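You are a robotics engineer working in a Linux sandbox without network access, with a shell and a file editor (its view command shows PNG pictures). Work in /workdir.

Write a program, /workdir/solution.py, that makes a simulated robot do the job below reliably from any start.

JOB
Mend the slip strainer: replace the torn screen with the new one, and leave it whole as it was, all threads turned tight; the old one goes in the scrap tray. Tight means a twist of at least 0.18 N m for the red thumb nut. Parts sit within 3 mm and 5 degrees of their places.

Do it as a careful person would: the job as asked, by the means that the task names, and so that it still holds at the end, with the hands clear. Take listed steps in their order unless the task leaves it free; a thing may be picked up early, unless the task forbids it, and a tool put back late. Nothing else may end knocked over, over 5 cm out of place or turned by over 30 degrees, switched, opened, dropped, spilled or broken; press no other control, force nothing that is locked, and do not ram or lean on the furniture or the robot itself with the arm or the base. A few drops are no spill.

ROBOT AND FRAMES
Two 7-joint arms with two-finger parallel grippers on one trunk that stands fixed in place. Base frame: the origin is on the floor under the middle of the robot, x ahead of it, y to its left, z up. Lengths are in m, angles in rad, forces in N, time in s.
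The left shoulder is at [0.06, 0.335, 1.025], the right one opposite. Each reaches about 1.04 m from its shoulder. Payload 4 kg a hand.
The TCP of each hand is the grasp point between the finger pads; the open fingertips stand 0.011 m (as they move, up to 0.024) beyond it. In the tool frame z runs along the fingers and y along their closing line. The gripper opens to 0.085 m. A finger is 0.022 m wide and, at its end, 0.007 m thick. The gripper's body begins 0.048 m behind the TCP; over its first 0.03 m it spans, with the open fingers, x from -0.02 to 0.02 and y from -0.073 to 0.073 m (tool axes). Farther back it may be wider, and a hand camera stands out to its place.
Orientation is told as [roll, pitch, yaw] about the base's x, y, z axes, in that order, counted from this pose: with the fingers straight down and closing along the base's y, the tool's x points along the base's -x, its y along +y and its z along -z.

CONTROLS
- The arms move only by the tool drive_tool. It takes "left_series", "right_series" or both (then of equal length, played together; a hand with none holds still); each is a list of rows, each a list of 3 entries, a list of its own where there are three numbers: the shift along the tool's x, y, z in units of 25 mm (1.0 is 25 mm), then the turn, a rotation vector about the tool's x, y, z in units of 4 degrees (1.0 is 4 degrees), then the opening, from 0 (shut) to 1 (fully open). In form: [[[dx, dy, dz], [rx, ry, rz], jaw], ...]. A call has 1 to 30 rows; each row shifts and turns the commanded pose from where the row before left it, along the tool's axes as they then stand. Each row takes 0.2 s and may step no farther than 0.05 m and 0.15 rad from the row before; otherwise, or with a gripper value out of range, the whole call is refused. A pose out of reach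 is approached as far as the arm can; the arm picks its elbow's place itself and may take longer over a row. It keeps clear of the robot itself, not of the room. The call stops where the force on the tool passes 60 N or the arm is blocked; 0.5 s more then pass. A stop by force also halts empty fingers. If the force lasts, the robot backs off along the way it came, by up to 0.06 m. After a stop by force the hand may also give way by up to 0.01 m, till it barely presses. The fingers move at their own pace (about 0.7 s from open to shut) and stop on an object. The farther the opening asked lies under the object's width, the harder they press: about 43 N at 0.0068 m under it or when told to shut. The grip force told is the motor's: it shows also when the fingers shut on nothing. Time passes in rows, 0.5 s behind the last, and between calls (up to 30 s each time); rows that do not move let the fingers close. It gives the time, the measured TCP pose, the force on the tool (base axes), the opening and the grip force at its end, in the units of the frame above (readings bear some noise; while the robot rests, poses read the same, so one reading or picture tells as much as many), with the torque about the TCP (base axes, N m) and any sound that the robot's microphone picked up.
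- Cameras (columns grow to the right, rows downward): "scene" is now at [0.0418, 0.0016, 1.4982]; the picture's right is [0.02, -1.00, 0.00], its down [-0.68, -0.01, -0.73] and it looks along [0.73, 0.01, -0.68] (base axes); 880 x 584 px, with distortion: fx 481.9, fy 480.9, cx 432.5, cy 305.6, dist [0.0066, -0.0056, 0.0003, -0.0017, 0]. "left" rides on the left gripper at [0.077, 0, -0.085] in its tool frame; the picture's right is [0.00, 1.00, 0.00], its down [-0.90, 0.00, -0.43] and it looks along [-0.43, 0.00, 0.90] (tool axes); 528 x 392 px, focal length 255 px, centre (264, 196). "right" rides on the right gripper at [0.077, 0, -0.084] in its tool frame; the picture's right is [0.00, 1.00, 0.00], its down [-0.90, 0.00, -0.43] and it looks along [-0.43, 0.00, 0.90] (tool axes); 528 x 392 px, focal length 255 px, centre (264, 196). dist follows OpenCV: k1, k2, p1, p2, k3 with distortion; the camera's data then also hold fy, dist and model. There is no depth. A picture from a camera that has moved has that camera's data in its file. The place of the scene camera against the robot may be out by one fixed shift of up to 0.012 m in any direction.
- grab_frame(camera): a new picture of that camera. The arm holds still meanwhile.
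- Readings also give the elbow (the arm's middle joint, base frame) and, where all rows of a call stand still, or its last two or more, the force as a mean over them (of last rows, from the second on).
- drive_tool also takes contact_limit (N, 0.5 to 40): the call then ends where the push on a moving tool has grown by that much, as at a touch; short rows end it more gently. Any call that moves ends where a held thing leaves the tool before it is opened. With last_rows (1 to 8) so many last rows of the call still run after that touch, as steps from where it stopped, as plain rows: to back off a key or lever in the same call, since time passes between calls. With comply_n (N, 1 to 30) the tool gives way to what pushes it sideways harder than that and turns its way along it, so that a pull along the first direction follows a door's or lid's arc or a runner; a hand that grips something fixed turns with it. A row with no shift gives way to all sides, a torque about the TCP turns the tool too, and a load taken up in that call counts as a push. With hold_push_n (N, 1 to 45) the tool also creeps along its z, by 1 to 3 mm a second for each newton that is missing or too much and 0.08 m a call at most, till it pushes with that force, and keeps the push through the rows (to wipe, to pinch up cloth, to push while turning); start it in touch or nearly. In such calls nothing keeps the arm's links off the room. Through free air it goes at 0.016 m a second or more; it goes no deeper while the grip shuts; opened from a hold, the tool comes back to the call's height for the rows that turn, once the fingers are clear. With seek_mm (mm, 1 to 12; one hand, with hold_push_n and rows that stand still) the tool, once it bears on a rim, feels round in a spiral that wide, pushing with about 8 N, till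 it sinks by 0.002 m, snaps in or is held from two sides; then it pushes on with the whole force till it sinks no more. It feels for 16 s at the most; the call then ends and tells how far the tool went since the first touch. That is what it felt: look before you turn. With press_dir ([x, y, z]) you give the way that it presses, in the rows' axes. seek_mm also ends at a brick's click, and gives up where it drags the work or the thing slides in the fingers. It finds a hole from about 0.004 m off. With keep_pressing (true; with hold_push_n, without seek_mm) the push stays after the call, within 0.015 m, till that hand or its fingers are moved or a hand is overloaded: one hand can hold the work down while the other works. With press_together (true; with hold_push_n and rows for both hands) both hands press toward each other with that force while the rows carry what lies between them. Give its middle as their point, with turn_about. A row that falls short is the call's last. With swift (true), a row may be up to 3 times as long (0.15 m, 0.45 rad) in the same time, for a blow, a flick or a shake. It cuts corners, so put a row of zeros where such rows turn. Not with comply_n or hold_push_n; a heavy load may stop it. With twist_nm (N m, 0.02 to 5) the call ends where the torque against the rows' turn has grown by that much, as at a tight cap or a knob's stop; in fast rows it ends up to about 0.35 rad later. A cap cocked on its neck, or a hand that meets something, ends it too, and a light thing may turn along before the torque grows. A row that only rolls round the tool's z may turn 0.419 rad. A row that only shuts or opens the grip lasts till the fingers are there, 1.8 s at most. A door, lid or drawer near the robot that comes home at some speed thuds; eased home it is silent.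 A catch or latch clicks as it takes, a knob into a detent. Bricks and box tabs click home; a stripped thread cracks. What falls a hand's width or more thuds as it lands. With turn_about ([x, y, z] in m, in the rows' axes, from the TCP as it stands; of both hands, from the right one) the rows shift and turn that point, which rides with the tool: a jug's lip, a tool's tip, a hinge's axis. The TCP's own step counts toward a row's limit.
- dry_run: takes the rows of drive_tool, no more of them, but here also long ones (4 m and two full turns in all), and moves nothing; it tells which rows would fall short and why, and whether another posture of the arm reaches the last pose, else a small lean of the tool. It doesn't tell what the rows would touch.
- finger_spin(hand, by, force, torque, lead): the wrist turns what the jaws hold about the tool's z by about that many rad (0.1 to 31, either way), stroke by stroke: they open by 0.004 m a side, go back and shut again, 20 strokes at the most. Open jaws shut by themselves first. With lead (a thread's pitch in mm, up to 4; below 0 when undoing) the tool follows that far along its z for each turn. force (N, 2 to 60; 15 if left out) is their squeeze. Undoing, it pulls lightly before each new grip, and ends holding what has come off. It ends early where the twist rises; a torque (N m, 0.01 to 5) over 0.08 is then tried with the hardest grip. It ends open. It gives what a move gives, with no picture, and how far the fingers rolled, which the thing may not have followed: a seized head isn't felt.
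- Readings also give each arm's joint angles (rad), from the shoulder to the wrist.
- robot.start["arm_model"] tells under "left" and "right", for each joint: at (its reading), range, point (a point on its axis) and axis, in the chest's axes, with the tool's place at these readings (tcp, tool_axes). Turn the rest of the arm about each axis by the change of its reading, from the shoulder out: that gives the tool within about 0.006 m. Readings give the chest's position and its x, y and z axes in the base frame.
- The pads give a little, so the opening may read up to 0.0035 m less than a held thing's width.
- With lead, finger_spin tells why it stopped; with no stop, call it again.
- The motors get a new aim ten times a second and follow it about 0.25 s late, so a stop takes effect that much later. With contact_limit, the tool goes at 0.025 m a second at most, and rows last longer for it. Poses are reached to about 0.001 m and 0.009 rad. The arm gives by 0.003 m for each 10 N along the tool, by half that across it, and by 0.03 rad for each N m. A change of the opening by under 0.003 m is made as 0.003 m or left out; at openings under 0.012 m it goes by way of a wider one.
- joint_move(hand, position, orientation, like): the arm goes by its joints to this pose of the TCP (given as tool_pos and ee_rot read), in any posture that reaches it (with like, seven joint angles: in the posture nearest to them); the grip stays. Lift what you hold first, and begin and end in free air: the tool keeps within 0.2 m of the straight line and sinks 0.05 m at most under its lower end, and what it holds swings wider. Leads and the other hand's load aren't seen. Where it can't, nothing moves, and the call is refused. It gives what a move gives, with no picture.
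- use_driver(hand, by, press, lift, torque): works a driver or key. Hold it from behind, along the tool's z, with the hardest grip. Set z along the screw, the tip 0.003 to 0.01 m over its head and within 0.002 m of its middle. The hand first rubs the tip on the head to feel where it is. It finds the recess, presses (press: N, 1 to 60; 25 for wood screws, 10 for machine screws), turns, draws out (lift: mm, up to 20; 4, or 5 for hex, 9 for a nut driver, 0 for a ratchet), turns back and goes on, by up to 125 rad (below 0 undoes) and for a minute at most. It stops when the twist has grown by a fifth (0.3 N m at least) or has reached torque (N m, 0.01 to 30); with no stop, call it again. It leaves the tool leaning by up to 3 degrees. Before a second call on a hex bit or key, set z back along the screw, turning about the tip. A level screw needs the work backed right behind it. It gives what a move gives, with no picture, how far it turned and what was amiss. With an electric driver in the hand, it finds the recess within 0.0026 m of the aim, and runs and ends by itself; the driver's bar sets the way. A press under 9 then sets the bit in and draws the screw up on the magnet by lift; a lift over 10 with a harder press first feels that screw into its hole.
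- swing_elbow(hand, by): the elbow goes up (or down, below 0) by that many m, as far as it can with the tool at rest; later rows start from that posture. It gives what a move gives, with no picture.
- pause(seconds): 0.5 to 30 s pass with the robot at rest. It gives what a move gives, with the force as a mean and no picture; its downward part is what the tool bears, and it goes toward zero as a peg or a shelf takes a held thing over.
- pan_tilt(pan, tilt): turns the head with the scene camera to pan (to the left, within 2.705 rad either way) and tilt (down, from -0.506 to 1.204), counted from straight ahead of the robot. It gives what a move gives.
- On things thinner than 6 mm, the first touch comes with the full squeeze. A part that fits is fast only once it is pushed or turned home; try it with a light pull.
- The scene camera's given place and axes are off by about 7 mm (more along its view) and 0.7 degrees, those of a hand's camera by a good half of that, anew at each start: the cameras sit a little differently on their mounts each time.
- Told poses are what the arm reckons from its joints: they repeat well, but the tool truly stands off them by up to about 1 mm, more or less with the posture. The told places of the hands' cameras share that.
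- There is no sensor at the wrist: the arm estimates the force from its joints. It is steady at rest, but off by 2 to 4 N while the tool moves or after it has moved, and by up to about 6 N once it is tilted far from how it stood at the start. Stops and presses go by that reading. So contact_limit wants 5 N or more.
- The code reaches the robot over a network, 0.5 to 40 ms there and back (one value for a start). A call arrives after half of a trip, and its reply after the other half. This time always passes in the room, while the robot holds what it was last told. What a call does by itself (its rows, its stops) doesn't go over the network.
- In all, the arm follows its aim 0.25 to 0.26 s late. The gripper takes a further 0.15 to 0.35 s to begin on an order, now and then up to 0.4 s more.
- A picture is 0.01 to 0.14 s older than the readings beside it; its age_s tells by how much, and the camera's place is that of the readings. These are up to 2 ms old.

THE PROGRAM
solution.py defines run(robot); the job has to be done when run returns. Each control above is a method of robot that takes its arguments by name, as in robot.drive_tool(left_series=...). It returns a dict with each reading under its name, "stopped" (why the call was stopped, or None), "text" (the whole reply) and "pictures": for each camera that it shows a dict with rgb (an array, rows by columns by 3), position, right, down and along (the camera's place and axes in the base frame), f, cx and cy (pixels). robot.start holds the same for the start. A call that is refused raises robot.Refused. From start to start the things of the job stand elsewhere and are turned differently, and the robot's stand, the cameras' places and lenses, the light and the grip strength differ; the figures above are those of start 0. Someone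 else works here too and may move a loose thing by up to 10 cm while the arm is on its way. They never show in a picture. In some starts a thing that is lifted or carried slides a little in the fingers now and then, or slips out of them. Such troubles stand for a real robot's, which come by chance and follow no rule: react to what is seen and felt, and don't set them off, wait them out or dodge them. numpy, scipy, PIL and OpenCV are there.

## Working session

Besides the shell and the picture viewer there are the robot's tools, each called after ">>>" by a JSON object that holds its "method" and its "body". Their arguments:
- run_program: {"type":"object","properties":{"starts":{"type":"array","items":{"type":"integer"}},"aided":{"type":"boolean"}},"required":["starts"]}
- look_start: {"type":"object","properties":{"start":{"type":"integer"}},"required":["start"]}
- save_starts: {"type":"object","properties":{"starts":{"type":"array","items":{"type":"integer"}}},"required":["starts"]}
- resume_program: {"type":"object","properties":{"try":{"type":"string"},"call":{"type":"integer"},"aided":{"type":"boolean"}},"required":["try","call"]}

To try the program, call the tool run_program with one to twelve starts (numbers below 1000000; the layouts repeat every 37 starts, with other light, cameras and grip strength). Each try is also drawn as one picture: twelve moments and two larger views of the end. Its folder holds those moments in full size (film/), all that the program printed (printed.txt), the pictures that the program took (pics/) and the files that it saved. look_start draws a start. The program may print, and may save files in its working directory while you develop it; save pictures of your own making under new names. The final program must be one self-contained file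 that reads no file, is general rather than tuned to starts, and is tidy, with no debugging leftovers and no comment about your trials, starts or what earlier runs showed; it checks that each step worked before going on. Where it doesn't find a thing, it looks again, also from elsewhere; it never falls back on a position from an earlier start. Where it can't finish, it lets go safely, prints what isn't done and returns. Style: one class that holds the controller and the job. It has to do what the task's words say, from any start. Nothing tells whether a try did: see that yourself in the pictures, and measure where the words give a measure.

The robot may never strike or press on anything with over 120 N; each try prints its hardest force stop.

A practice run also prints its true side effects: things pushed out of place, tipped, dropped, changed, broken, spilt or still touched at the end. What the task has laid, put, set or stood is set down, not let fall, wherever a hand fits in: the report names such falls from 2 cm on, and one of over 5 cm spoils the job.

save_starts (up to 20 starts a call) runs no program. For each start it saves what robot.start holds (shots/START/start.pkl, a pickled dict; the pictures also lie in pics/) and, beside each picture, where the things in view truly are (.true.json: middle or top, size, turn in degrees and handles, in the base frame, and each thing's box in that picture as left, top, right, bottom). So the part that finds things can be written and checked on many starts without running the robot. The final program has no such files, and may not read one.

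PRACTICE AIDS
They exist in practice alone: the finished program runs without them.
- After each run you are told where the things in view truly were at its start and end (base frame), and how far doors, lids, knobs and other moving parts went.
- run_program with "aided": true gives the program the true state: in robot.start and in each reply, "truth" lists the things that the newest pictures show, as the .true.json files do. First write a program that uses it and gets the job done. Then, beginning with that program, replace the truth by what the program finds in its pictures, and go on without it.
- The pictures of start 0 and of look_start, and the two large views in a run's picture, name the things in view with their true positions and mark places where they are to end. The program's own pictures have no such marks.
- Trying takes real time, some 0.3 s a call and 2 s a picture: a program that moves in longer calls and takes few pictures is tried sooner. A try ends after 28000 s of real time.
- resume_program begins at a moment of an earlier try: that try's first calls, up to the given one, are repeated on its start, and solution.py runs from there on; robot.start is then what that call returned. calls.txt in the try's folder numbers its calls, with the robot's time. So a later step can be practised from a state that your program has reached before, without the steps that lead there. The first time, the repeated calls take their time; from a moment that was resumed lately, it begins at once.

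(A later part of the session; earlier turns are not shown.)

>>> {"method": "run_program", "body": {"starts": [1,3,7,14,16,20,21,26,30,31,32,34], "aided": true}}

```text
start 1: the program ran to its end; ended at 50 s after 27 calls; force stops 0; side effects: none; picture: runs/006_start1/film.png
truly, at the start (base frame, m): strainer stand middle [0.6, 0.117, 0.811], turned -95.0 degrees; new screen middle [0.764, 0.062, 0.76], turned -14.0 degrees; brush bridge middle [0.6, 0.117, 0.853], turned -95.0 degrees; red thumb nut middle [0.608, 0.202, 0.876], turned -95.0 degrees; red thumb nut middle [0.593, 0.033, 0.876], turned -95.0 degrees; torn screen middle [0.6, 0.117, 0.827], turned -95.0 degrees; mend scrap top [0.65, -0.228, 0.744], turned -90.0 degrees; square rod middle [0.605, 0.324, 0.781], turned -90.0 degrees; square rod middle [0.605, 0.36, 0.781], turned -90.0 degrees; square rod middle [0.605, 0.396, 0.781], turned -90.0 degrees; rod block middle [0.605, 0.36, 0.752], turned -90.0 degrees; scrap tray middle [0.65, -0.228, 0.754], turned -90.0 degrees
truly, at the end (base frame, m): strainer stand middle [0.6, 0.117, 0.811], turned -95.0 degrees; new screen middle [0.764, 0.062, 0.76], turned -14.0 degrees; brush bridge middle [0.6, 0.117, 0.853], turned -95.0 degrees; red thumb nut middle [0.608, 0.202, 0.876], turned -95.0 degrees; red thumb nut middle [0.593, 0.033, 0.876], turned -95.0 degrees; torn screen middle [0.6, 0.117, 0.827], turned -95.0 degrees; mend scrap top [0.65, -0.228, 0.744], turned -90.0 degrees; leaflet middle [0.976, -0.019, 0.873], turned -89.0 degrees; upturned bud vase middle [0.745, 0.36, 0.799], turned -90.0 degrees; square rod middle [0.605, 0.324, 0.781], turned -90.0 degrees; bisque collar middle [0.745, 0.36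, 0.755], turned -90.0 degrees; scrap tray middle [0.65, -0.228, 0.754], turned -90.0 degrees; square rod middle [0.605, 0.36, 0.781], turned -90.0 degrees; rod block middle [0.605, 0.36, 0.752], turned -90.0 degrees; square rod middle [0.605, 0.396, 0.781], turned -90.0 degrees
  1 l go t 3.0 [0.3296, 0.47, 1.0996] [0.005, 0.0, 1.199] F [-0.7, -0.2, 1.5] Tz -0.04 w 0.0853 0.0 j47 1.698 2.426
  2 r go t 6.3 [0.3292, -0.4701, 1.1009] [0.0, -0.002, -1.199] F [0.7, -0.2, -1.6] Tz 0.44 w 0.0853 0.0 j47 1.702 2.428
  5 r go t 13.1 [0.601, 0.1166, 0.9604] [-0.001, -0.249, 0.293] F [-0.1, 0.2, -0.8] Tz 0.14 w 0.0853 0.2 j47 0.815 2.463
  7 r go t 16.3 [0.577, 0.0975, 0.9501] [-0.002, 0.002, -1.173] F [1.4, 0.5, 0.2] Tz 0.34 w 0.0853 0.0 j47 0.506 1.18
  9 r go t 19.3 [0.6001, 0.1167, 0.9903] [0.0, 0.356, -2.445] F [1.1, 0.4, -0.8] Tz 0.15 w 0.0853 0.1 j47 1.0 -0.096
 11 r go t 22.7 [0.5769, 0.0983, 0.9502] [0.003, -0.002, 2.271] F [0.3, -1.1, -0.8] Tz 0.2 w 0.0853 0.1 j47 0.506 -1.543
 13 r go t 26.1 [0.6499, -0.2284, 0.9305] [0.002, 0.45, -2.963] F [2.4, 1.2, 0.0] Tz 0.2 w 0.0853 0.1 j47 1.667 -0.155
 15 r go t 27.7 [0.6493, -0.2282, 0.9998] [0.002, 0.45, -2.965] F [2.0, -0.5, 0.9] Tz 0.1 w 0.0853 0.2 j47 1.552 -0.117
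 16 r go t 31.6 [0.3301, -0.4707, 1.0996] [0.004, 0.0, -1.199] F [1.2, -1.2, 0.5] Tz 0.04 w 0.0853 0.1 j47 1.691 2.44
 17 l go t 35.7 [0.6015, 0.117, 0.9616] [0.0, -0.255, 0.023] F [-0.6, -1.6, -0.4] Tz 0.09 w 0.0853 0.0 j47 1.396 2.307
 19 l go t 38.9 [0.6005, 0.1173, 0.9506] [-0.002, 0.002, 1.483] F [-0.7, 1.0, 1.5] Tz -0.1 w 0.0853 0.1 j47 1.107 1.147
 21 l go t 41.9 [0.6, 0.1167, 0.9903] [0.005, 0.351, 2.761] F [-0.3, 0.8, 0.8] Tz 0.02 w 0.0853 0.1 j47 1.513 0.003
 23 l go t 45.3 [0.5991, 0.1169, 0.9502] [-0.002, 0.004, -1.957] F [-0.9, -0.2, 1.3] Tz -0.05 w 0.0853 0.0 j47 1.126 -1.408
 25 l go t 48.7 [0.7647, 0.0624, 0.9292] [0.0, 0.449, 2.771] F [-0.6, 0.2, 1.9] Tz 0.01 w 0.0853 0.0 j47 1.005 -0.01
 27 l go t 50.3 [0.7638, 0.0615, 0.9988] [0.0, 0.449, 2.771] F [-0.8, -1.5, 0.9] Tz 0.19 w 0.0853 0.0 j47 0.866 -0.009

start 3: the program ran to its end; ended at 49 s after 27 calls; force stops 0; side effects: none; picture: runs/006_start3/film.png
truly, at the start (base frame, m): strainer stand middle [0.685, -0.055, 0.811], turned -82.0 degrees; new screen middle [0.75, 0.18, 0.76], turned 20.0 degrees; brush bridge middle [0.685, -0.055, 0.853], turned -82.0 degrees; red thumb nut middle [0.673, 0.029, 0.876], turned -82.0 degrees; red thumb nut middle [0.698, -0.139, 0.876], turned -82.0 degrees; torn screen middle [0.685, -0.055, 0.827], turned -82.0 degrees; mend scrap top [0.65, -0.278, 0.744], turned -90.0 degrees; square rod middle [0.605, 0.274, 0.781], turned -90.0 degrees; square rod middle [0.605, 0.31, 0.781], turned -90.0 degrees; scrap tray middle [0.65, -0.278, 0.754], turned -90.0 degrees; square rod middle [0.605, 0.346, 0.781], turned -90.0 degrees; rod block middle [0.605, 0.31, 0.752], turned -90.0 degrees
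truly, at the end (base frame, m): strainer stand middle [0.685, -0.055, 0.811], turned -82.0 degrees; new screen middle [0.75, 0.18, 0.76], turned 20.0 degrees; brush bridge middle [0.685, -0.055, 0.853], turned -82.0 degrees; red thumb nut middle [0.673, 0.029, 0.876], turned -82.0 degrees; red thumb nut middle [0.698, -0.139, 0.876], turned -82.0 degrees; torn screen middle [0.685, -0.055, 0.827], turned -82.0 degrees; mend scrap top [0.65, -0.278, 0.744], turned -90.0 degrees; upturned bud vase middle [0.745, 0.31, 0.799], turned -90.0 degrees; bisque collar middle [0.745, 0.31, 0.755], turned -90.0 degrees; square rod middle [0.605, 0.274, 0.781], turned -90.0 degrees; square rod middle [0.605, 0.31, 0.781], turned -90.0 degrees; square rod middle [0.605, 0.346, 0.781], turned -90.0 degrees; rod block middle [0.605, 0.31, 0.752], turned -90.0 degrees; leaflet middle [0.942, -0.071, 0.873], turned -92.0 degrees; chuck plate middle [0.72, 0.505, 0.753], turned -90.0 degrees; leaflet middle [0.975, 0.505, 0.873], turned -90.0 degrees
  1 l go t 3.6 [0.3295, 0.4688, 1.0998] [0.0, 0.0, 1.201] F [0.3, -0.4, -1.1] Tz 0.01 w 0.0853 0.0 j47 1.707 2.419
  2 r go t 6.5 [0.3298, -0.4698, 1.1007] [0.0, -0.005, -1.203] F [-0.3, 0.1, 1.4] Tz 0.05 w 0.0853 0.0 j47 1.693 2.431
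  5 r go t 12.3 [0.6833, -0.0542, 0.9604] [0.007, -0.248, 0.019] F [-0.4, 0.5, 2.7] Tz 0.09 w 0.0853 0.1 j47 0.93 2.354
  7 r go t 15.4 [0.6762, -0.0587, 0.9501] [0.0, -0.005, -1.447] F [-0.4, -0.2, 0.6] Tz 0.1 w 0.0853 0.1 j47 0.476 1.127
  9 r go t 18.4 [0.6846, -0.0556, 0.9901] [-0.003, 0.353, -2.721] F [-2.0, -0.2, 2.1] Tz 0.22 w 0.0853 0.0 j47 1.084 -0.199
 11 r go t 21.7 [0.6764, -0.059, 0.9503] [0.005, 0.002, 1.991] F [-1.1, 0.1, 1.1] Tz 0.09 w 0.0853 0.0 j47 0.476 -1.588
 13 r go t 24.6 [0.6497, -0.2776, 0.9301] [-0.002, 0.454, -3.046] F [-2.9, 0.1, 0.5] Tz 0.22 w 0.0853 0.0 j47 1.688 -0.347
 15 r go t 26.2 [0.6498, -0.278, 0.9995] [-0.002, 0.452, -3.046] F [-2.4, 0.3, 2.7] Tz 0.11 w 0.0853 0.1 j47 1.569 -0.283
 16 r go t 29.9 [0.3302, -0.4705, 1.1] [0.002, -0.004, -1.203] F [0.6, 1.4, 0.8] Tz 0.04 w 0.0853 0.1 j47 1.681 1.918
 17 l go t 35.2 [0.6856, -0.0545, 0.9612] [0.0, -0.248, -0.159] F [-0.2, 2.1, -1.0] Tz 0.03 w 0.0853 0.1 j47 0.564 2.58
 19 l go t 38.3 [0.6297, -0.0205, 0.9505] [-0.005, 0.002, 1.313] F [1.3, 1.1, -0.9] Tz 0.06 w 0.0853 0.0 j47 0.548 1.196
 21 l go t 41.3 [0.6848, -0.0554, 0.9897] [-0.004, 0.349, 2.585] F [1.7, 0.5, -2.0] Tz -0.06 w 0.0853 0.1 j47 0.798 -0.038
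 23 l go t 44.6 [0.6298, -0.0207, 0.9504] [0.0, 0.0, -2.133] F [1.9, 1.3, -1.0] Tz -0.18 w 0.0853 0.1 j47 0.543 -1.52
 25 l go t 47.5 [0.7498, 0.1804, 0.9292] [-0.002, 0.454, 2.922] F [0.4, 0.6, -0.1] Tz 0.22 w 0.0853 0.1 j47 1.25 -0.082
 27 l go t 49.1 [0.7502, 0.1802, 0.9993] [0.002, 0.448, 2.923] F [0.8, 1.4, -2.2] Tz 0.05 w 0.0853 0.1 j47 1.115 -0.063

start 7: the program ran to its end; ended at 49 s after 27 calls; force stops 0; side effects: none; picture: runs/006_start7/film.png
truly, at the start (base frame, m): strainer stand middle [0.631, 0.041, 0.811], turned -80.0 degrees; new screen middle [0.66, 0.246, 0.76], turned 19.0 degrees; brush bridge middle [0.631, 0.041, 0.853], turned -80.0 degrees; red thumb nut middle [0.616, 0.124, 0.876], turned -80.0 degrees; red thumb nut middle [0.646, -0.043, 0.876], turned -80.0 degrees; torn screen middle [0.631, 0.041, 0.827], turned -80.0 degrees; mend scrap top [0.65, -0.178, 0.744], turned -90.0 degrees; square rod middle [0.605, 0.374, 0.781], turned -90.0 degrees; square rod middle [0.605, 0.41, 0.781], turned -90.0 degrees; square rod middle [0.605, 0.446, 0.781], turned -90.0 degrees; rod block middle [0.605, 0.41, 0.752], turned -90.0 degrees; upturned bud vase middle [0.745, 0.41, 0.799], turned -90.0 degrees; bisque collar middle [0.745, 0.41, 0.755], turned -90.0 degrees
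truly, at the end (base frame, m): strainer stand middle [0.631, 0.041, 0.811], turned -80.0 degrees; new screen middle [0.66, 0.246, 0.76], turned 19.0 degrees; brush bridge middle [0.631, 0.041, 0.853], turned -80.0 degrees; red thumb nut middle [0.616, 0.124, 0.876], turned -80.0 degrees; red thumb nut middle [0.646, -0.043, 0.876], turned -80.0 degrees; torn screen middle [0.631, 0.041, 0.827], turned -80.0 degrees; mend scrap top [0.65, -0.178, 0.744], turned -90.0 degrees; square rod middle [0.605, 0.374, 0.781], turned -90.0 degrees; upturned bud vase middle [0.745, 0.41, 0.799], turned -90.0 degrees; square rod middle [0.605, 0.41, 0.781], turned -90.0 degrees; square rod middle [0.605, 0.446, 0.781], turned -90.0 degrees; rod block middle [0.605, 0.41, 0.752], turned -90.0 degrees; bisque collar middle [0.745, 0.41, 0.755], turned -90.0 degrees; leaflet middle [0.913, 0.119, 0.873], turned -101.0 degrees; chuck plate middle [0.72, 0.605, 0.753], turned -90.0 degrees
  1 l go t 2.8 [0.3294, 0.47, 1.1006] [0.004, 0.0, 1.205] F [-0.9, -0.2, -0.1] Tz 0.06 w 0.0853 0.1 j47 1.696 2.421
  2 r go t 6.3 [0.3303, -0.4705, 1.1] [0.0, 0.0, -1.202] F [-0.5, 2.6, 0.4] Tz -0.18 w 0.0853 0.0 j47 1.717 2.403
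  5 r go t 12.5 [0.6312, 0.0411, 0.9597] [0.002, -0.25, 0.185] F [1.7, 2.9, 0.2] Tz -0.18 w 0.0853 0.1 j47 0.956 2.663
  7 r go t 15.6 [0.6223, 0.0355, 0.9501] [0.0, -0.005, -1.288] F [3.2, 0.2, 0.3] Tz -0.11 w 0.0853 0.2 j47 0.522 1.319
  9 r go t 18.6 [0.6314, 0.0406, 0.9904] [-0.003, 0.354, -2.564] F [0.7, 0.7, 0.7] Tz -0.05 w 0.0853 0.1 j47 1.117 0.223
 11 r go t 21.9 [0.6219, 0.0363, 0.9506] [0.002, 0.0, 2.152] F [-0.6, 1.1, -0.1] Tz -0.08 w 0.0853 0.1 j47 0.536 -1.398
 13 r go t 24.8 [0.6507, -0.1782, 0.9291] [0.0, 0.447, -2.88] F [1.3, 0.8, -0.3] Tz -0.15 w 0.0853 0.1 j47 1.637 0.272
 15 r go t 26.4 [0.6502, -0.1785, 0.9985] [0.0, 0.447, -2.88] F [0.6, 0.8, 1.2] Tz -0.01 w 0.0853 0.0 j47 1.525 0.211
 16 r go t 30.3 [0.33, -0.47, 1.1] [0.002, 0.003, -1.204] F [0.9, 3.3, 0.2] Tz -0.12 w 0.0853 0.0 j47 1.709 2.419
 17 l go t 35.0 [0.6297, 0.0392, 0.9614] [-0.003, -0.256, -0.079] F [-1.0, -0.6, -0.2] Tz 0.2 w 0.0853 0.1 j47 1.157 2.346
 19 l go t 38.1 [0.6311, 0.0417, 0.9498] [0.002, -0.005, 1.395] F [-0.5, -1.3, -0.8] Tz 0.16 w 0.0853 0.0 j47 0.761 1.145
 21 l go t 41.1 [0.631, 0.0409, 0.9903] [0.005, 0.351, 2.667] F [-1.2, -0.3, 0.3] Tz 0.17 w 0.0853 0.2 j47 1.281 -0.052
 23 l go t 44.4 [0.6305, 0.0405, 0.9501] [-0.004, 0.0, -2.047] F [-1.6, -0.2, -0.1] Tz 0.27 w 0.0853 0.0 j47 0.778 -1.48
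 25 l go t 47.4 [0.6595, 0.2464, 0.93] [-0.002, 0.45, 2.993] F [-1.1, 0.1, -1.4] Tz 0.09 w 0.0853 0.0 j47 1.644 -0.112
 27 l go t 48.9 [0.659, 0.2465, 0.9999] [-0.002, 0.454, 2.995] F [-1.4, 0.0, -1.4] Tz 0.1 w 0.0853 0.1 j47 1.534 -0.086

start 14: the program ran to its end; ended at 50 s after 27 calls; force stops 0; side effects: none; picture: runs/006_start14/film.png
truly, at the start (base frame, m): strainer stand middle [0.682, -0.047, 0.811], turned -94.0 degrees; new screen middle [0.749, 0.168, 0.76], turned 7.0 degrees; brush bridge middle [0.682, -0.047, 0.853], turned -94.0 degrees; red thumb nut middle [0.687, 0.038, 0.876], turned -94.0 degrees; red thumb nut middle [0.676, -0.132, 0.876], turned -94.0 degrees; torn screen middle [0.682, -0.047, 0.827], turned -94.0 degrees; mend scrap top [0.7, -0.278, 0.744], turned -90.0 degrees; square rod middle [0.655, 0.274, 0.781], turned -90.0 degrees; square rod middle [0.655, 0.31, 0.781], turned -90.0 degrees; square rod middle [0.655, 0.346, 0.781], turned -90.0 degrees; rod block middle [0.655, 0.31, 0.752], turned -90.0 degrees; upturned bud vase middle [0.795, 0.31, 0.799], turned -90.0 degrees; scrap tray middle [0.7, -0.278, 0.754], turned -90.0 degrees; bisque collar middle [0.795, 0.31, 0.755], turned -90.0 degrees
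truly, at the end (base frame, m): strainer stand middle [0.682, -0.047, 0.811], turned -94.0 degrees; new screen middle [0.749, 0.168, 0.76], turned 7.0 degrees; brush bridge middle [0.682, -0.047, 0.853], turned -94.0 degrees; red thumb nut middle [0.687, 0.038, 0.876], turned -94.0 degrees; red thumb nut middle [0.676, -0.132, 0.876], turned -94.0 degrees; torn screen middle [0.682, -0.047, 0.827], turned -94.0 degrees; mend scrap top [0.7, -0.278, 0.744], turned -90.0 degrees; upturned bud vase middle [0.795, 0.31, 0.799], turned -90.0 degrees; square rod middle [0.655, 0.274, 0.781], turned -90.0 degrees; square rod middle [0.655, 0.31, 0.781], turned -90.0 degrees; bisque collar middle [0.795, 0.31, 0.755], turned -90.0 degrees; square rod middle [0.655, 0.346, 0.781], turned -90.0 degrees; rod block middle [0.655, 0.31, 0.752], turned -90.0 degrees; leaflet middle [0.969, -0.056, 0.873], turned -87.0 degrees; chuck plate middle [0.77, 0.505, 0.753], turned -90.0 degrees
  1 l go t 3.4 [0.3295, 0.4693, 1.1002] [-0.004, 0.002, 1.203] F [0.2, -1.1, -0.7] Tz 0.01 w 0.0853 0.2 j47 1.695 2.436
  2 r go t 6.1 [0.33, -0.4703, 1.1] [0.0, 0.001, -1.197] F [-0.5, 0.2, -0.5] Tz -0.33 w 0.0853 0.1 j47 1.676 2.086
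  5 r go t 12.1 [0.6835, -0.0492, 0.9594] [0.002, -0.253, 0.026] F [-0.4, 0.1, 0.2] Tz -0.15 w 0.0853 0.1 j47 0.922 2.272
  7 r go t 15.3 [0.6736, -0.0509, 0.9501] [-0.002, 0.0, -1.436] F [-1.2, -1.2, -1.1] Tz -0.13 w 0.0853 0.1 j47 0.461 1.084
  9 r go t 18.3 [0.6812, -0.0464, 0.99] [0.0, 0.352, -2.703] F [-1.8, 0.6, -1.2] Tz -0.27 w 0.0853 0.0 j47 1.073 -0.36
 11 r go t 21.6 [0.6733, -0.0521, 0.95] [0.002, 0.002, 1.998] F [-1.7, 0.4, -2.0] Tz -0.2 w 0.0853 0.0 j47 0.478 -1.686
 13 r go t 24.6 [0.7005, -0.2779, 0.9302] [0.002, 0.447, -3.048] F [-1.6, 0.9, 1.4] Tz -0.23 w 0.0853 0.1 j47 1.487 -0.552
 15 r go t 26.2 [0.6999, -0.2778, 0.9996] [0.002, 0.447, -3.049] F [-2.5, 1.4, -0.1] Tz -0.36 w 0.0853 0.1 j47 1.372 -0.449
 16 r go t 30.2 [0.3302, -0.47, 1.0996] [0.004, 0.003, -1.204] F [-0.9, -1.0, 0.8] Tz 0.12 w 0.0853 0.0 j47 1.681 1.559
 17 l go t 35.5 [0.6808, -0.0467, 0.9565] [0.002, -0.243, -0.15] F [-0.5, -0.6, -0.2] Tz 0.08 w 0.0853 0.2 j47 0.627 2.475
 19 l go t 38.7 [0.6349, -0.0185, 0.9506] [0.002, -0.002, 1.314] F [0.6, 0.4, 0.5] Tz -0.03 w 0.0853 0.0 j47 0.48 1.126
 21 l go t 41.7 [0.6821, -0.0462, 0.9898] [0.004, 0.351, 2.593] F [-1.2, 0.5, -0.3] Tz -0.12 w 0.0853 0.1 j47 0.836 -0.194
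 23 l go t 45.1 [0.635, -0.0185, 0.9501] [0.002, 0.005, -2.12] F [1.8, -0.6, -0.2] Tz -0.1 w 0.0853 0.1 j47 0.508 -1.621
 25 l go t 48.1 [0.7495, 0.1681, 0.9302] [-0.002, 0.452, 2.901] F [-0.2, -0.1, 0.4] Tz 0.01 w 0.0853 0.0 j47 1.223 -0.318
 27 l go t 49.7 [0.7493, 0.1682, 1.0005] [-0.002, 0.452, 2.901] F [0.7, -0.7, 0.4] Tz -0.28 w 0.0853 0.0 j47 1.1 -0.255

start 16: the program ran to its end; ended at 51 s after 27 calls; force stops 0; side effects: none; picture: runs/006_start16/film.png
truly, at the start (base frame, m): strainer stand middle [0.596, 0.223, 0.811], turned -85.0 degrees; new screen middle [0.767, 0.253, 0.76], turned 81.0 degrees; brush bridge middle [0.596, 0.223, 0.853], turned -85.0 degrees; red thumb nut middle [0.588, 0.308, 0.876], turned -85.0 degrees; red thumb nut middle [0.603, 0.138, 0.876], turned -85.0 degrees; torn screen middle [0.596, 0.223, 0.827], turned -85.0 degrees; mend scrap top [0.654, -0.051, 0.744], turned -145.0 degrees; square rod middle [0.605, 0.424, 0.781], turned -90.0 degrees; square rod middle [0.605, 0.46, 0.781], turned -90.0 degrees; square rod middle [0.605, 0.496, 0.781], turned -90.0 degrees; rod block middle [0.605, 0.46, 0.752], turned -90.0 degrees; scrap tray middle [0.654, -0.051, 0.754], turned -145.0 degrees; upturned bud vase middle [0.745, 0.46, 0.799], turned -90.0 degrees
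truly, at the end (base frame, m): strainer stand middle [0.596, 0.223, 0.811], turned -85.0 degrees; new screen middle [0.767, 0.253, 0.76], turned 81.0 degrees; brush bridge middle [0.596, 0.223, 0.853], turned -85.0 degrees; red thumb nut middle [0.588, 0.308, 0.876], turned -85.0 degrees; red thumb nut middle [0.603, 0.138, 0.876], turned -85.0 degrees; torn screen middle [0.596, 0.223, 0.827], turned -85.0 degrees; mend scrap top [0.654, -0.051, 0.744], turned -145.0 degrees; upturned bud vase middle [0.745, 0.46, 0.799], turned -90.0 degrees; square rod middle [0.605, 0.424, 0.781], turned -90.0 degrees; bisque collar middle [0.745, 0.46, 0.755], turned -90.0 degrees; leaflet middle [0.974, 0.058, 0.873], turned -92.0 degrees; square rod middle [0.605, 0.46, 0.781], turned -90.0 degrees; rod block middle [0.605, 0.46, 0.752], turned -90.0 degrees; square rod middle [0.605, 0.496, 0.781], turned -90.0 degrees; scrap tray middle [0.654, -0.051, 0.754], turned -145.0 degrees
  1 l go t 2.8 [0.3302, 0.47, 1.1003] [0.0, -0.002, 1.197] F [0.0, 1.2, 1.7] Tz -0.06 w 0.0853 0.0 j47 1.679 1.892
  2 r go t 6.7 [0.3297, -0.4706, 1.0996] [0.002, 0.0, -1.199] F [0.7, 1.5, -0.1] Tz 0.0 w 0.0853 0.0 j47 1.721 2.41
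  5 r go t 13.8 [0.577, 0.2006, 0.9575] [0.0, -0.243, 0.399] F [0.3, 1.3, -0.5] Tz -0.15 w 0.0853 0.1 j47 0.501 2.656
  7 r go t 17.0 [0.5268, 0.1504, 0.9502] [-0.002, 0.0, -1.063] F [1.0, 1.2, -0.1] Tz 0.02 w 0.0853 0.0 j47 0.525 1.267
  9 r go t 20.0 [0.596, 0.2234, 0.9906] [0.002, 0.351, -2.332] F [-0.4, 0.4, -0.5] Tz -0.21 w 0.0853 0.0 j47 0.513 0.049
 11 r go t 23.4 [0.5263, 0.1509, 0.9495] [-0.002, 0.002, 2.374] F [1.1, 0.7, -0.2] Tz 0.07 w 0.0853 0.1 j47 0.548 -1.485
 13 r go t 26.4 [0.6541, -0.051, 0.9287] [-0.002, 0.448, -2.697] F [0.4, 1.0, -0.5] Tz -0.21 w 0.0853 0.0 j47 1.457 0.012
 15 r go t 27.9 [0.6542, -0.0512, 0.9986] [-0.002, 0.448, -2.699] F [-1.5, 2.0, -0.2] Tz -0.28 w 0.0853 0.1 j47 1.34 0.009
 16 r go t 32.5 [0.3307, -0.4707, 1.0986] [0.0, 0.002, -1.201] F [-1.0, 1.3, -0.4] Tz -0.09 w 0.0853 0.1 j47 1.703 2.428
 17 l go t 36.0 [0.5968, 0.2233, 0.9595] [0.0, -0.246, 0.196] F [-0.8, -1.1, 1.6] Tz -0.02 w 0.0853 0.0 j47 1.513 1.997
 19 l go t 39.2 [0.5963, 0.2237, 0.9509] [0.002, 0.002, 1.665] F [0.5, -1.0, 1.6] Tz 0.06 w 0.0853 0.0 j47 1.248 0.857
 21 l go t 42.2 [0.5948, 0.2221, 0.99] [0.0, 0.353, 2.939] F [-1.0, -1.4, 1.9] Tz 0.14 w 0.0853 0.1 j47 1.623 -0.328
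 23 l go t 45.6 [0.5962, 0.2229, 0.9498] [0.0, 0.004, -1.78] F [-0.6, 0.1, 1.5] Tz 0.13 w 0.0853 0.1 j47 1.265 -1.67
 25 l go t 49.0 [0.767, 0.2539, 0.9298] [0.002, 0.45, 3.03] F [-2.9, -2.9, 0.8] Tz 0.25 w 0.0853 0.0 j47 1.21 -0.354
 27 l go t 50.5 [0.7667, 0.253, 0.9994] [0.002, 0.45, 3.031] F [-0.9, -0.9, 1.3] Tz 0.09 w 0.0853 0.0 j47 1.086 -0.29

start 20: the program ran to its end; ended at 48 s after 27 calls; force stops 0; side effects: none; picture: runs/006_start20/film.png
truly, at the start (base frame, m): strainer stand middle [0.67, 0.199, 0.811], turned -90.0 degrees; new screen middle [0.831, 0.092, 0.76], turned -92.0 degrees; brush bridge middle [0.67, 0.199, 0.853], turned -90.0 degrees; red thumb nut middle [0.67, 0.284, 0.876], turned -90.0 degrees; red thumb nut middle [0.671, 0.114, 0.876], turned -90.0 degrees; torn screen middle [0.67, 0.199, 0.827], turned -90.0 degrees; mend scrap top [0.642, -0.106, 0.744], turned -89.0 degrees; scrap tray middle [0.642, -0.106, 0.754], turned -89.0 degrees; square rod middle [0.655, 0.374, 0.781], turned -90.0 degrees; square rod middle [0.655, 0.41, 0.781], turned -90.0 degrees; square rod middle [0.655, 0.446, 0.781], turned -90.0 degrees; rod block middle [0.655, 0.41, 0.752], turned -90.0 degrees
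truly, at the end (base frame, m): strainer stand middle [0.67, 0.199, 0.811], turned -90.0 degrees; new screen middle [0.831, 0.092, 0.76], turned -92.0 degrees; brush bridge middle [0.67, 0.199, 0.853], turned -90.0 degrees; red thumb nut middle [0.67, 0.284, 0.876], turned -90.0 degrees; red thumb nut middle [0.671, 0.114, 0.876], turned -90.0 degrees; torn screen middle [0.67, 0.199, 0.827], turned -90.0 degrees; mend scrap top [0.642, -0.106, 0.744], turned -89.0 degrees; square rod middle [0.655, 0.374, 0.781], turned -90.0 degrees; square rod middle [0.655, 0.41, 0.781], turned -90.0 degrees; upturned bud vase middle [0.795, 0.41, 0.799], turned -90.0 degrees; rod block middle [0.655, 0.41, 0.752], turned -90.0 degrees; square rod middle [0.655, 0.446, 0.781], turned -90.0 degrees; bisque collar middle [0.795, 0.41, 0.755], turned -90.0 degrees; scrap tray middle [0.642, -0.106, 0.754], turned -89.0 degrees; leaflet middle [1.024, 0.028, 0.873], turned -91.0 degrees
  1 l go t 2.8 [0.3295, 0.4703, 1.1002] [0.0, 0.0, 1.199] F [-0.5, 0.1, 0.6] Tz 0.14 w 0.0853 0.1 j47 1.73 1.7
  2 r go t 6.3 [0.3295, -0.4693, 1.0997] [0.002, 0.0, -1.203] F [0.4, 0.7, 0.0] Tz -0.08 w 0.0853 0.1 j47 1.712 2.419
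  5 r go t 13.1 [0.6161, 0.1527, 0.9583] [0.0, -0.246, 0.319] F [-0.4, 0.3, -0.6] Tz 0.05 w 0.0853 0.0 j47 0.548 2.571
  7 r go t 16.3 [0.5642, 0.1071, 0.9504] [0.0, 0.003, -1.152] F [1.8, 0.2, -0.3] Tz -0.07 w 0.0853 0.0 j47 0.552 1.185
  9 r go t 19.3 [0.6405, 0.1729, 0.9901] [0.003, 0.354, -2.421] F [0.0, 0.9, -0.5] Tz -0.12 w 0.0853 0.1 j47 0.541 -0.038
 11 r go t 22.6 [0.5641, 0.1069, 0.9503] [0.002, 0.0, 2.294] F [0.2, -0.3, -1.2] Tz -0.05 w 0.0853 0.1 j47 0.555 -1.555
 13 r go t 25.6 [0.6418, -0.1066, 0.9301] [-0.002, 0.45, -2.77] F [0.2, 0.4, -0.1] Tz 0.09 w 0.0853 0.0 j47 1.578 -0.208
 15 r go t 27.2 [0.6417, -0.1065, 0.9997] [-0.003, 0.45, -2.771] F [-0.3, 1.1, 0.4] Tz -0.14 w 0.0853 0.1 j47 1.459 -0.162
 16 r go t 31.5 [0.33, -0.4701, 1.1017] [-0.002, -0.007, -1.199] F [0.7, -0.3, -1.0] Tz -0.02 w 0.0853 0.0 j47 1.689 2.433
 17 l go t 35.6 [0.6705, 0.1993, 0.96] [-0.002, -0.248, 0.187] F [-0.1, 0.9, 1.0] Tz 0.05 w 0.0853 0.1 j47 1.262 2.089
 19 l go t 38.8 [0.6697, 0.1985, 0.9499] [-0.002, -0.002, 1.646] F [-1.4, 0.3, 1.0] Tz 0.01 w 0.0853 0.0 j47 0.908 0.911
 21 l go t 41.8 [0.6701, 0.1997, 0.9903] [0.0, 0.351, 2.924] F [0.8, 0.8, 0.9] Tz 0.03 w 0.0853 0.0 j47 1.375 -0.421
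 23 l go t 45.1 [0.6704, 0.1987, 0.9498] [-0.004, -0.005, -1.791] F [-0.9, 1.8, -0.5] Tz -0.02 w 0.0853 0.0 j47 0.892 -1.82
 25 l go t 46.8 [0.7005, 0.1788, 0.9458] [-0.002, 0.084, -2.103] F [-0.8, 0.3, 0.0] Tz -0.07 w 0.0853 0.0 j47 0.738 -1.689
 27 l go t 48.4 [0.6564, 0.19, 1.0162] [-0.002, 0.084, -2.103] F [1.1, -0.6, 0.7] Tz -0.02 w 0.0853 0.1 j47 0.845 -1.752

start 21: the program ran to its end; ended at 49 s after 27 calls; force stops 0; side effects: none; picture: runs/006_start21/film.png
truly, at the start (base frame, m): strainer stand middle [0.693, -0.015, 0.811], turned -95.0 degrees; new screen middle [0.717, 0.236, 0.76], turned 168.0 degrees; brush bridge middle [0.693, -0.015, 0.853], turned -95.0 degrees; red thumb nut middle [0.701, 0.07, 0.876], turned -95.0 degrees; red thumb nut middle [0.685, -0.1, 0.876], turned -95.0 degrees; torn screen middle [0.693, -0.015, 0.827], turned -95.0 degrees; mend scrap top [0.65, -0.228, 0.744], turned -90.0 degrees; square rod middle [0.605, 0.324, 0.781], turned -90.0 degrees; square rod middle [0.605, 0.36, 0.781], turned -90.0 degrees; scrap tray middle [0.65, -0.228, 0.754], turned -90.0 degrees; square rod middle [0.605, 0.396, 0.781], turned -90.0 degrees; rod block middle [0.605, 0.36, 0.752], turned -90.0 degrees; upturned bud vase middle [0.745, 0.36, 0.799], turned -90.0 degrees; bisque collar middle [0.745, 0.36, 0.755], turned -90.0 degrees
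truly, at the end (base frame, m): strainer stand middle [0.693, -0.015, 0.811], turned -95.0 degrees; new screen middle [0.717, 0.236, 0.76], turned 168.0 degrees; brush bridge middle [0.693, -0.015, 0.853], turned -95.0 degrees; red thumb nut middle [0.701, 0.07, 0.876], turned -95.0 degrees; red thumb nut middle [0.685, -0.1, 0.876], turned -95.0 degrees; torn screen middle [0.693, -0.015, 0.827], turned -95.0 degrees; mend scrap top [0.65, -0.228, 0.744], turned -90.0 degrees; upturned bud vase middle [0.745, 0.36, 0.799], turned -90.0 degrees; square rod middle [0.605, 0.324, 0.781], turned -90.0 degrees; square rod middle [0.605, 0.36, 0.781], turned -90.0 degrees; bisque collar middle [0.745, 0.36, 0.755], turned -90.0 degrees; square rod middle [0.605, 0.396, 0.781], turned -90.0 degrees; rod block middle [0.605, 0.36, 0.752], turned -90.0 degrees; leaflet middle [0.943, 0.035, 0.873], turned -92.0 degrees; chuck plate middle [0.72, 0.555, 0.753], turned -90.0 degrees; leaflet middle [0.974, 0.555, 0.873], turned -90.0 degrees
  1 l go t 3.2 [0.3302, 0.4698, 1.1011] [-0.002, -0.002, 1.197] F [2.6, -0.6, 0.8] Tz 0.04 w 0.0852 0.0 j47 1.696 2.431
  2 r go t 6.3 [0.3295, -0.4697, 1.1003] [-0.002, 0.002, -1.203] F [1.0, 0.0, 0.0] Tz -0.06 w 0.0852 0.0 j47 1.682 2.433
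  5 r go t 12.3 [0.6927, -0.0159, 0.9597] [0.002, -0.251, 0.068] F [-0.2, -0.6, -0.9] Tz -0.09 w 0.0852 0.0 j47 0.78 2.368
  7 r go t 15.5 [0.6623, -0.0308, 0.95] [0.002, -0.005, -1.402] F [1.4, 0.3, 0.0] Tz 0.02 w 0.0852 0.1 j47 0.485 1.084
  9 r go t 18.5 [0.6934, -0.0152, 0.9898] [-0.004, 0.347, -2.676] F [0.4, 0.4, -1.0] Tz -0.14 w 0.0852 0.0 j47 0.942 -0.284
 11 r go t 21.8 [0.6611, -0.0304, 0.9503] [-0.002, 0.0, 2.039] F [0.7, -0.2, -0.1] Tz -0.1 w 0.0852 0.0 j47 0.51 -1.656
 13 r go t 24.8 [0.6503, -0.2276, 0.9304] [0.0, 0.448, -2.964] F [0.2, -0.5, -0.5] Tz 0.02 w 0.0852 0.1 j47 1.651 -0.552
 15 r go t 26.4 [0.6501, -0.2277, 1.0002] [0.0, 0.448, -2.964] F [-0.2, -0.4, 0.4] Tz -0.04 w 0.0852 0.1 j47 1.534 -0.435
 16 r go t 30.1 [0.3301, -0.4706, 1.0998] [0.002, -0.005, -1.195] F [0.7, 1.0, -1.1] Tz -0.13 w 0.0852 0.1 j47 1.682 1.581
 17 l go t 35.2 [0.6939, -0.0132, 0.96] [0.0, -0.249, -0.101] F [-0.7, 0.0, 0.8] Tz -0.03 w 0.0852 0.0 j47 0.677 2.498
 19 l go t 38.4 [0.6493, 0.0087, 0.9504] [-0.002, 0.0, 1.365] F [1.8, 0.0, -0.4] Tz 0.1 w 0.0852 0.1 j47 0.511 1.166
 21 l go t 41.4 [0.6943, -0.0147, 0.9896] [0.0, 0.346, 2.637] F [0.8, -0.2, 2.8] Tz -0.12 w 0.0852 0.1 j47 0.864 -0.115
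 23 l go t 44.7 [0.6483, 0.0084, 0.9504] [0.003, -0.002, -2.075] F [3.0, 0.0, 0.4] Tz -0.02 w 0.0852 0.1 j47 0.534 -1.569
 25 l go t 47.7 [0.7179, 0.2362, 0.9299] [0.0, 0.452, 2.99] F [2.0, -0.3, 1.6] Tz 0.03 w 0.0852 0.0 j47 1.417 -0.229
 27 l go t 49.3 [0.718, 0.2367, 1.0001] [0.0, 0.452, 2.99] F [0.7, 1.9, 0.1] Tz -0.18 w 0.0852 0.1 j47 1.299 -0.18

start 26: the program ran to its end; ended at 50 s after 27 calls; force stops 0; side effects: none; picture: runs/006_start26/film.png
truly, at the start (base frame, m): strainer stand middle [0.644, 0.122, 0.811], turned -87.0 degrees; new screen middle [0.761, 0.335, 0.76], turned -94.0 degrees; brush bridge middle [0.644, 0.122, 0.853], turned -87.0 degrees; red thumb nut middle [0.64, 0.207, 0.876], turned -87.0 degrees; red thumb nut middle [0.648, 0.037, 0.876], turned -87.0 degrees; torn screen middle [0.644, 0.122, 0.827], turned -87.0 degrees; mend scrap top [0.65, -0.128, 0.744], turned -90.0 degrees; square rod middle [0.605, 0.424, 0.781], turned -90.0 degrees; square rod middle [0.605, 0.46, 0.781], turned -90.0 degrees; square rod middle [0.605, 0.496, 0.781], turned -90.0 degrees; rod block middle [0.605, 0.46, 0.752], turned -90.0 degrees; scrap tray middle [0.65, -0.128, 0.754], turned -90.0 degrees; upturned bud vase middle [0.745, 0.46, 0.799], turned -90.0 degrees
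truly, at the end (base frame, m): strainer stand middle [0.644, 0.122, 0.811], turned -87.0 degrees; new screen middle [0.761, 0.335, 0.76], turned -94.0 degrees; brush bridge middle [0.644, 0.122, 0.853], turned -87.0 degrees; red thumb nut middle [0.64, 0.207, 0.876], turned -87.0 degrees; red thumb nut middle [0.648, 0.037, 0.876], turned -87.0 degrees; torn screen middle [0.644, 0.122, 0.827], turned -87.0 degrees; mend scrap top [0.65, -0.128, 0.744], turned -90.0 degrees; upturned bud vase middle [0.745, 0.46, 0.799], turned -90.0 degrees; bisque collar middle [0.745, 0.46, 0.755], turned -90.0 degrees; square rod middle [0.605, 0.424, 0.781], turned -90.0 degrees; square rod middle [0.605, 0.46, 0.781], turned -90.0 degrees; square rod middle [0.605, 0.496, 0.781], turned -90.0 degrees; rod block middle [0.605, 0.46, 0.752], turned -90.0 degrees; chuck plate middle [0.72, 0.655, 0.753], turned -90.0 degrees; leaflet middle [0.974, 0.655, 0.873], turned -90.0 degrees; leaflet middle [0.963, -0.012, 0.873], turned -96.0 degrees
  1 l go t 2.8 [0.3304, 0.4698, 1.0996] [0.004, 0.002, 1.199] F [-1.3, -1.2, -0.5] Tz -0.01 w 0.0853 0.1 j47 1.681 2.426
  2 r go t 6.1 [0.3294, -0.47, 1.0996] [0.0, 0.0, -1.203] F [0.4, 0.9, 0.3] Tz 0.1 w 0.0853 0.0 j47 1.705 2.424
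  5 r go t 12.9 [0.6427, 0.1225, 0.9604] [-0.002, -0.25, 0.264] F [1.1, 0.2, 0.1] Tz 0.01 w 0.0853 0.1 j47 0.527 2.555
  7 r go t 16.1 [0.5884, 0.0783, 0.9503] [0.0, 0.005, -1.208] F [1.8, 0.1, 1.4] Tz -0.07 w 0.0853 0.0 j47 0.541 1.164
  9 r go t 19.1 [0.6449, 0.1233, 0.9899] [0.002, 0.348, -2.473] F [0.1, 0.6, 0.1] Tz 0.1 w 0.0853 0.0 j47 0.749 -0.089
 11 r go t 22.5 [0.5886, 0.0785, 0.9493] [0.0, 0.002, 2.234] F [1.1, 0.6, 0.1] Tz 0.06 w 0.0853 0.0 j47 0.555 -1.569
 13 r go t 25.5 [0.6498, -0.128, 0.9298] [-0.003, 0.447, -2.806] F [0.3, 0.6, 0.3] Tz 0.06 w 0.0853 0.0 j47 1.571 -0.257
 15 r go t 27.1 [0.6498, -0.1276, 1.0001] [-0.003, 0.447, -2.806] F [-0.3, -1.7, -0.3] Tz 0.19 w 0.0853 0.0 j47 1.452 -0.199
 16 r go t 31.3 [0.3301, -0.4699, 1.0988] [0.002, -0.003, -1.197] F [0.9, 0.4, 0.5] Tz 0.11 w 0.0853 0.1 j47 1.693 2.44
 17 l go t 35.6 [0.6445, 0.1226, 0.961] [0.0, -0.255, 0.053] F [-1.7, -1.0, -0.1] Tz 0.08 w 0.0853 0.0 j47 1.236 2.173
 19 l go t 38.8 [0.644, 0.1217, 0.9501] [0.0, -0.003, 1.517] F [-0.5, -0.2, -1.4] Tz 0.1 w 0.0853 0.1 j47 0.881 0.997
 21 l go t 41.8 [0.6434, 0.1225, 0.9899] [0.01, 0.349, 2.798] F [0.5, 1.4, -0.6] Tz -0.14 w 0.0853 0.0 j47 1.354 -0.253
 23 l go t 45.2 [0.6448, 0.1216, 0.9499] [0.0, 0.004, -1.923] F [-0.9, -0.2, -0.3] Tz 0.19 w 0.0853 0.1 j47 0.897 -1.599
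 25 l go t 48.2 [0.7603, 0.3357, 0.9308] [0.003, 0.45, -3.142] F [-0.6, -0.3, 0.5] Tz 0.0 w 0.0853 0.2 j47 1.26 -0.25
 27 l go t 49.8 [0.76, 0.3348, 1.0007] [0.003, 0.45, -3.14] F [-1.0, -1.0, -0.4] Tz 0.03 w 0.0853 0.1 j47 1.136 -0.216

start 30: the program ran to its end; ended at 51 s after 27 calls; force stops 0; side effects: none; picture: runs/006_start30/film.png
truly, at the start (base frame, m): strainer stand middle [0.677, 0.023, 0.811], turned -93.0 degrees; new screen middle [0.846, 0.061, 0.76], turned -60.0 degrees; brush bridge middle [0.677, 0.023, 0.853], turned -93.0 degrees; red thumb nut middle [0.681, 0.108, 0.876], turned -93.0 degrees; red thumb nut middle [0.673, -0.062, 0.876], turned -93.0 degrees; torn screen middle [0.677, 0.023, 0.827], turned -93.0 degrees; mend scrap top [0.755, -0.223, 0.744], turned 131.0 degrees; square rod middle [0.705, 0.224, 0.781], turned -90.0 degrees; square rod middle [0.705, 0.26, 0.781], turned -90.0 degrees; square rod middle [0.705, 0.296, 0.781], turned -90.0 degrees
truly, at the end (base frame, m): strainer stand middle [0.677, 0.023, 0.811], turned -93.0 degrees; new screen middle [0.846, 0.061, 0.76], turned -60.0 degrees; brush bridge middle [0.677, 0.023, 0.853], turned -93.0 degrees; red thumb nut middle [0.681, 0.108, 0.876], turned -93.0 degrees; red thumb nut middle [0.673, -0.062, 0.876], turned -93.0 degrees; torn screen middle [0.677, 0.023, 0.827], turned -93.0 degrees; mend scrap top [0.755, -0.223, 0.744], turned 131.0 degrees; upturned bud vase middle [0.845, 0.26, 0.799], turned -90.0 degrees; square rod middle [0.705, 0.224, 0.781], turned -90.0 degrees; square rod middle [0.705, 0.26, 0.781], turned -90.0 degrees; bisque collar middle [0.845, 0.26, 0.755], turned -90.0 degrees; rod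 block middle [0.705, 0.26, 0.752], turned -90.0 degrees; square rod middle [0.705, 0.296, 0.781], turned -90.0 degrees; leaflet middle [1.045, -0.052, 0.873], turned -90.0 degrees; scrap tray middle [0.755, -0.223, 0.754], turned 131.0 degrees; chuck plate middle [0.82, 0.455, 0.753], turned -90.0 degrees
  1 l go t 3.2 [0.3298, 0.4707, 1.0992] [-0.004, 0.002, 1.199] F [1.1, -0.6, 0.0] Tz -0.04 w 0.0853 0.0 j47 1.703 2.435
  2 r go t 6.5 [0.3295, -0.4707, 1.1008] [-0.002, 0.002, -1.199] F [0.4, 0.5, 1.3] Tz 0.1 w 0.0853 0.0 j47 1.696 2.431
  5 r go t 12.9 [0.6779, 0.0226, 0.9595] [-0.003, -0.248, 0.124] F [-2.1, 0.6, 0.8] Tz -0.1 w 0.0853 0.1 j47 0.744 2.477
  7 r go t 16.1 [0.6427, 0.0032, 0.9503] [0.007, 0.001, -1.342] F [-0.6, -0.2, 1.7] Tz 0.03 w 0.0853 0.1 j47 0.527 1.168
  9 r go t 19.1 [0.6772, 0.0226, 0.9897] [-0.002, 0.347, -2.62] F [-2.6, 0.0, 0.2] Tz -0.01 w 0.0853 0.1 j47 0.932 -0.11
 11 r go t 22.5 [0.6418, 0.003, 0.9503] [0.003, 0.0, 2.096] F [-0.9, -0.7, 0.5] Tz 0.07 w 0.0853 0.0 j47 0.517 -1.559
 13 r go t 25.5 [0.7562, -0.2225, 0.9297] [0.0, 0.454, -2.979] F [-1.2, 0.8, 0.4] Tz -0.25 w 0.0853 0.1 j47 1.253 -0.148
 15 r go t 27.1 [0.7562, -0.2228, 0.9997] [0.0, 0.454, -2.981] F [0.4, -0.6, 0.7] Tz 0.12 w 0.0853 0.1 j47 1.126 -0.133
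 16 r go t 31.5 [0.3306, -0.4701, 1.1007] [0.0, 0.005, -1.203] F [-0.4, 0.7, 0.4] Tz 0.01 w 0.0853 0.0 j47 1.681 2.429
 17 l go t 36.5 [0.6779, 0.0239, 0.9578] [0.005, -0.248, -0.068] F [-0.7, 0.6, 0.0] Tz -0.05 w 0.0853 0.1 j47 0.89 2.473
 19 l go t 39.7 [0.6589, 0.0319, 0.95] [0.002, 0.004, 1.401] F [0.1, 0.0, -0.8] Tz 0.02 w 0.0853 0.1 j47 0.532 1.201
 21 l go t 42.7 [0.6772, 0.0232, 0.9912] [-0.004, 0.349, 2.674] F [0.0, 0.4, -0.7] Tz -0.01 w 0.0853 0.1 j47 1.052 -0.031
 23 l go t 46.1 [0.6586, 0.0319, 0.9492] [0.002, -0.002, -2.039] F [-0.5, 0.7, -0.2] Tz 0.15 w 0.0853 0.0 j47 0.557 -1.503
 25 l go t 49.3 [0.8369, 0.0642, 0.9301] [-0.002, 0.447, 2.806] F [0.0, 0.8, 0.1] Tz 0.13 w 0.0853 0.1 j47 0.513 0.021
 27 l go t 51.1 [0.7799, 0.0838, 0.9995] [-0.002, 0.447, 2.806] F [-0.2, 1.1, 0.6] Tz -0.12 w 0.0853 0.1 j47 0.813 0.023

start 31: the program ran to its end; ended at 50 s after 27 calls; force stops 0; side effects: none; picture: runs/006_start31/film.png
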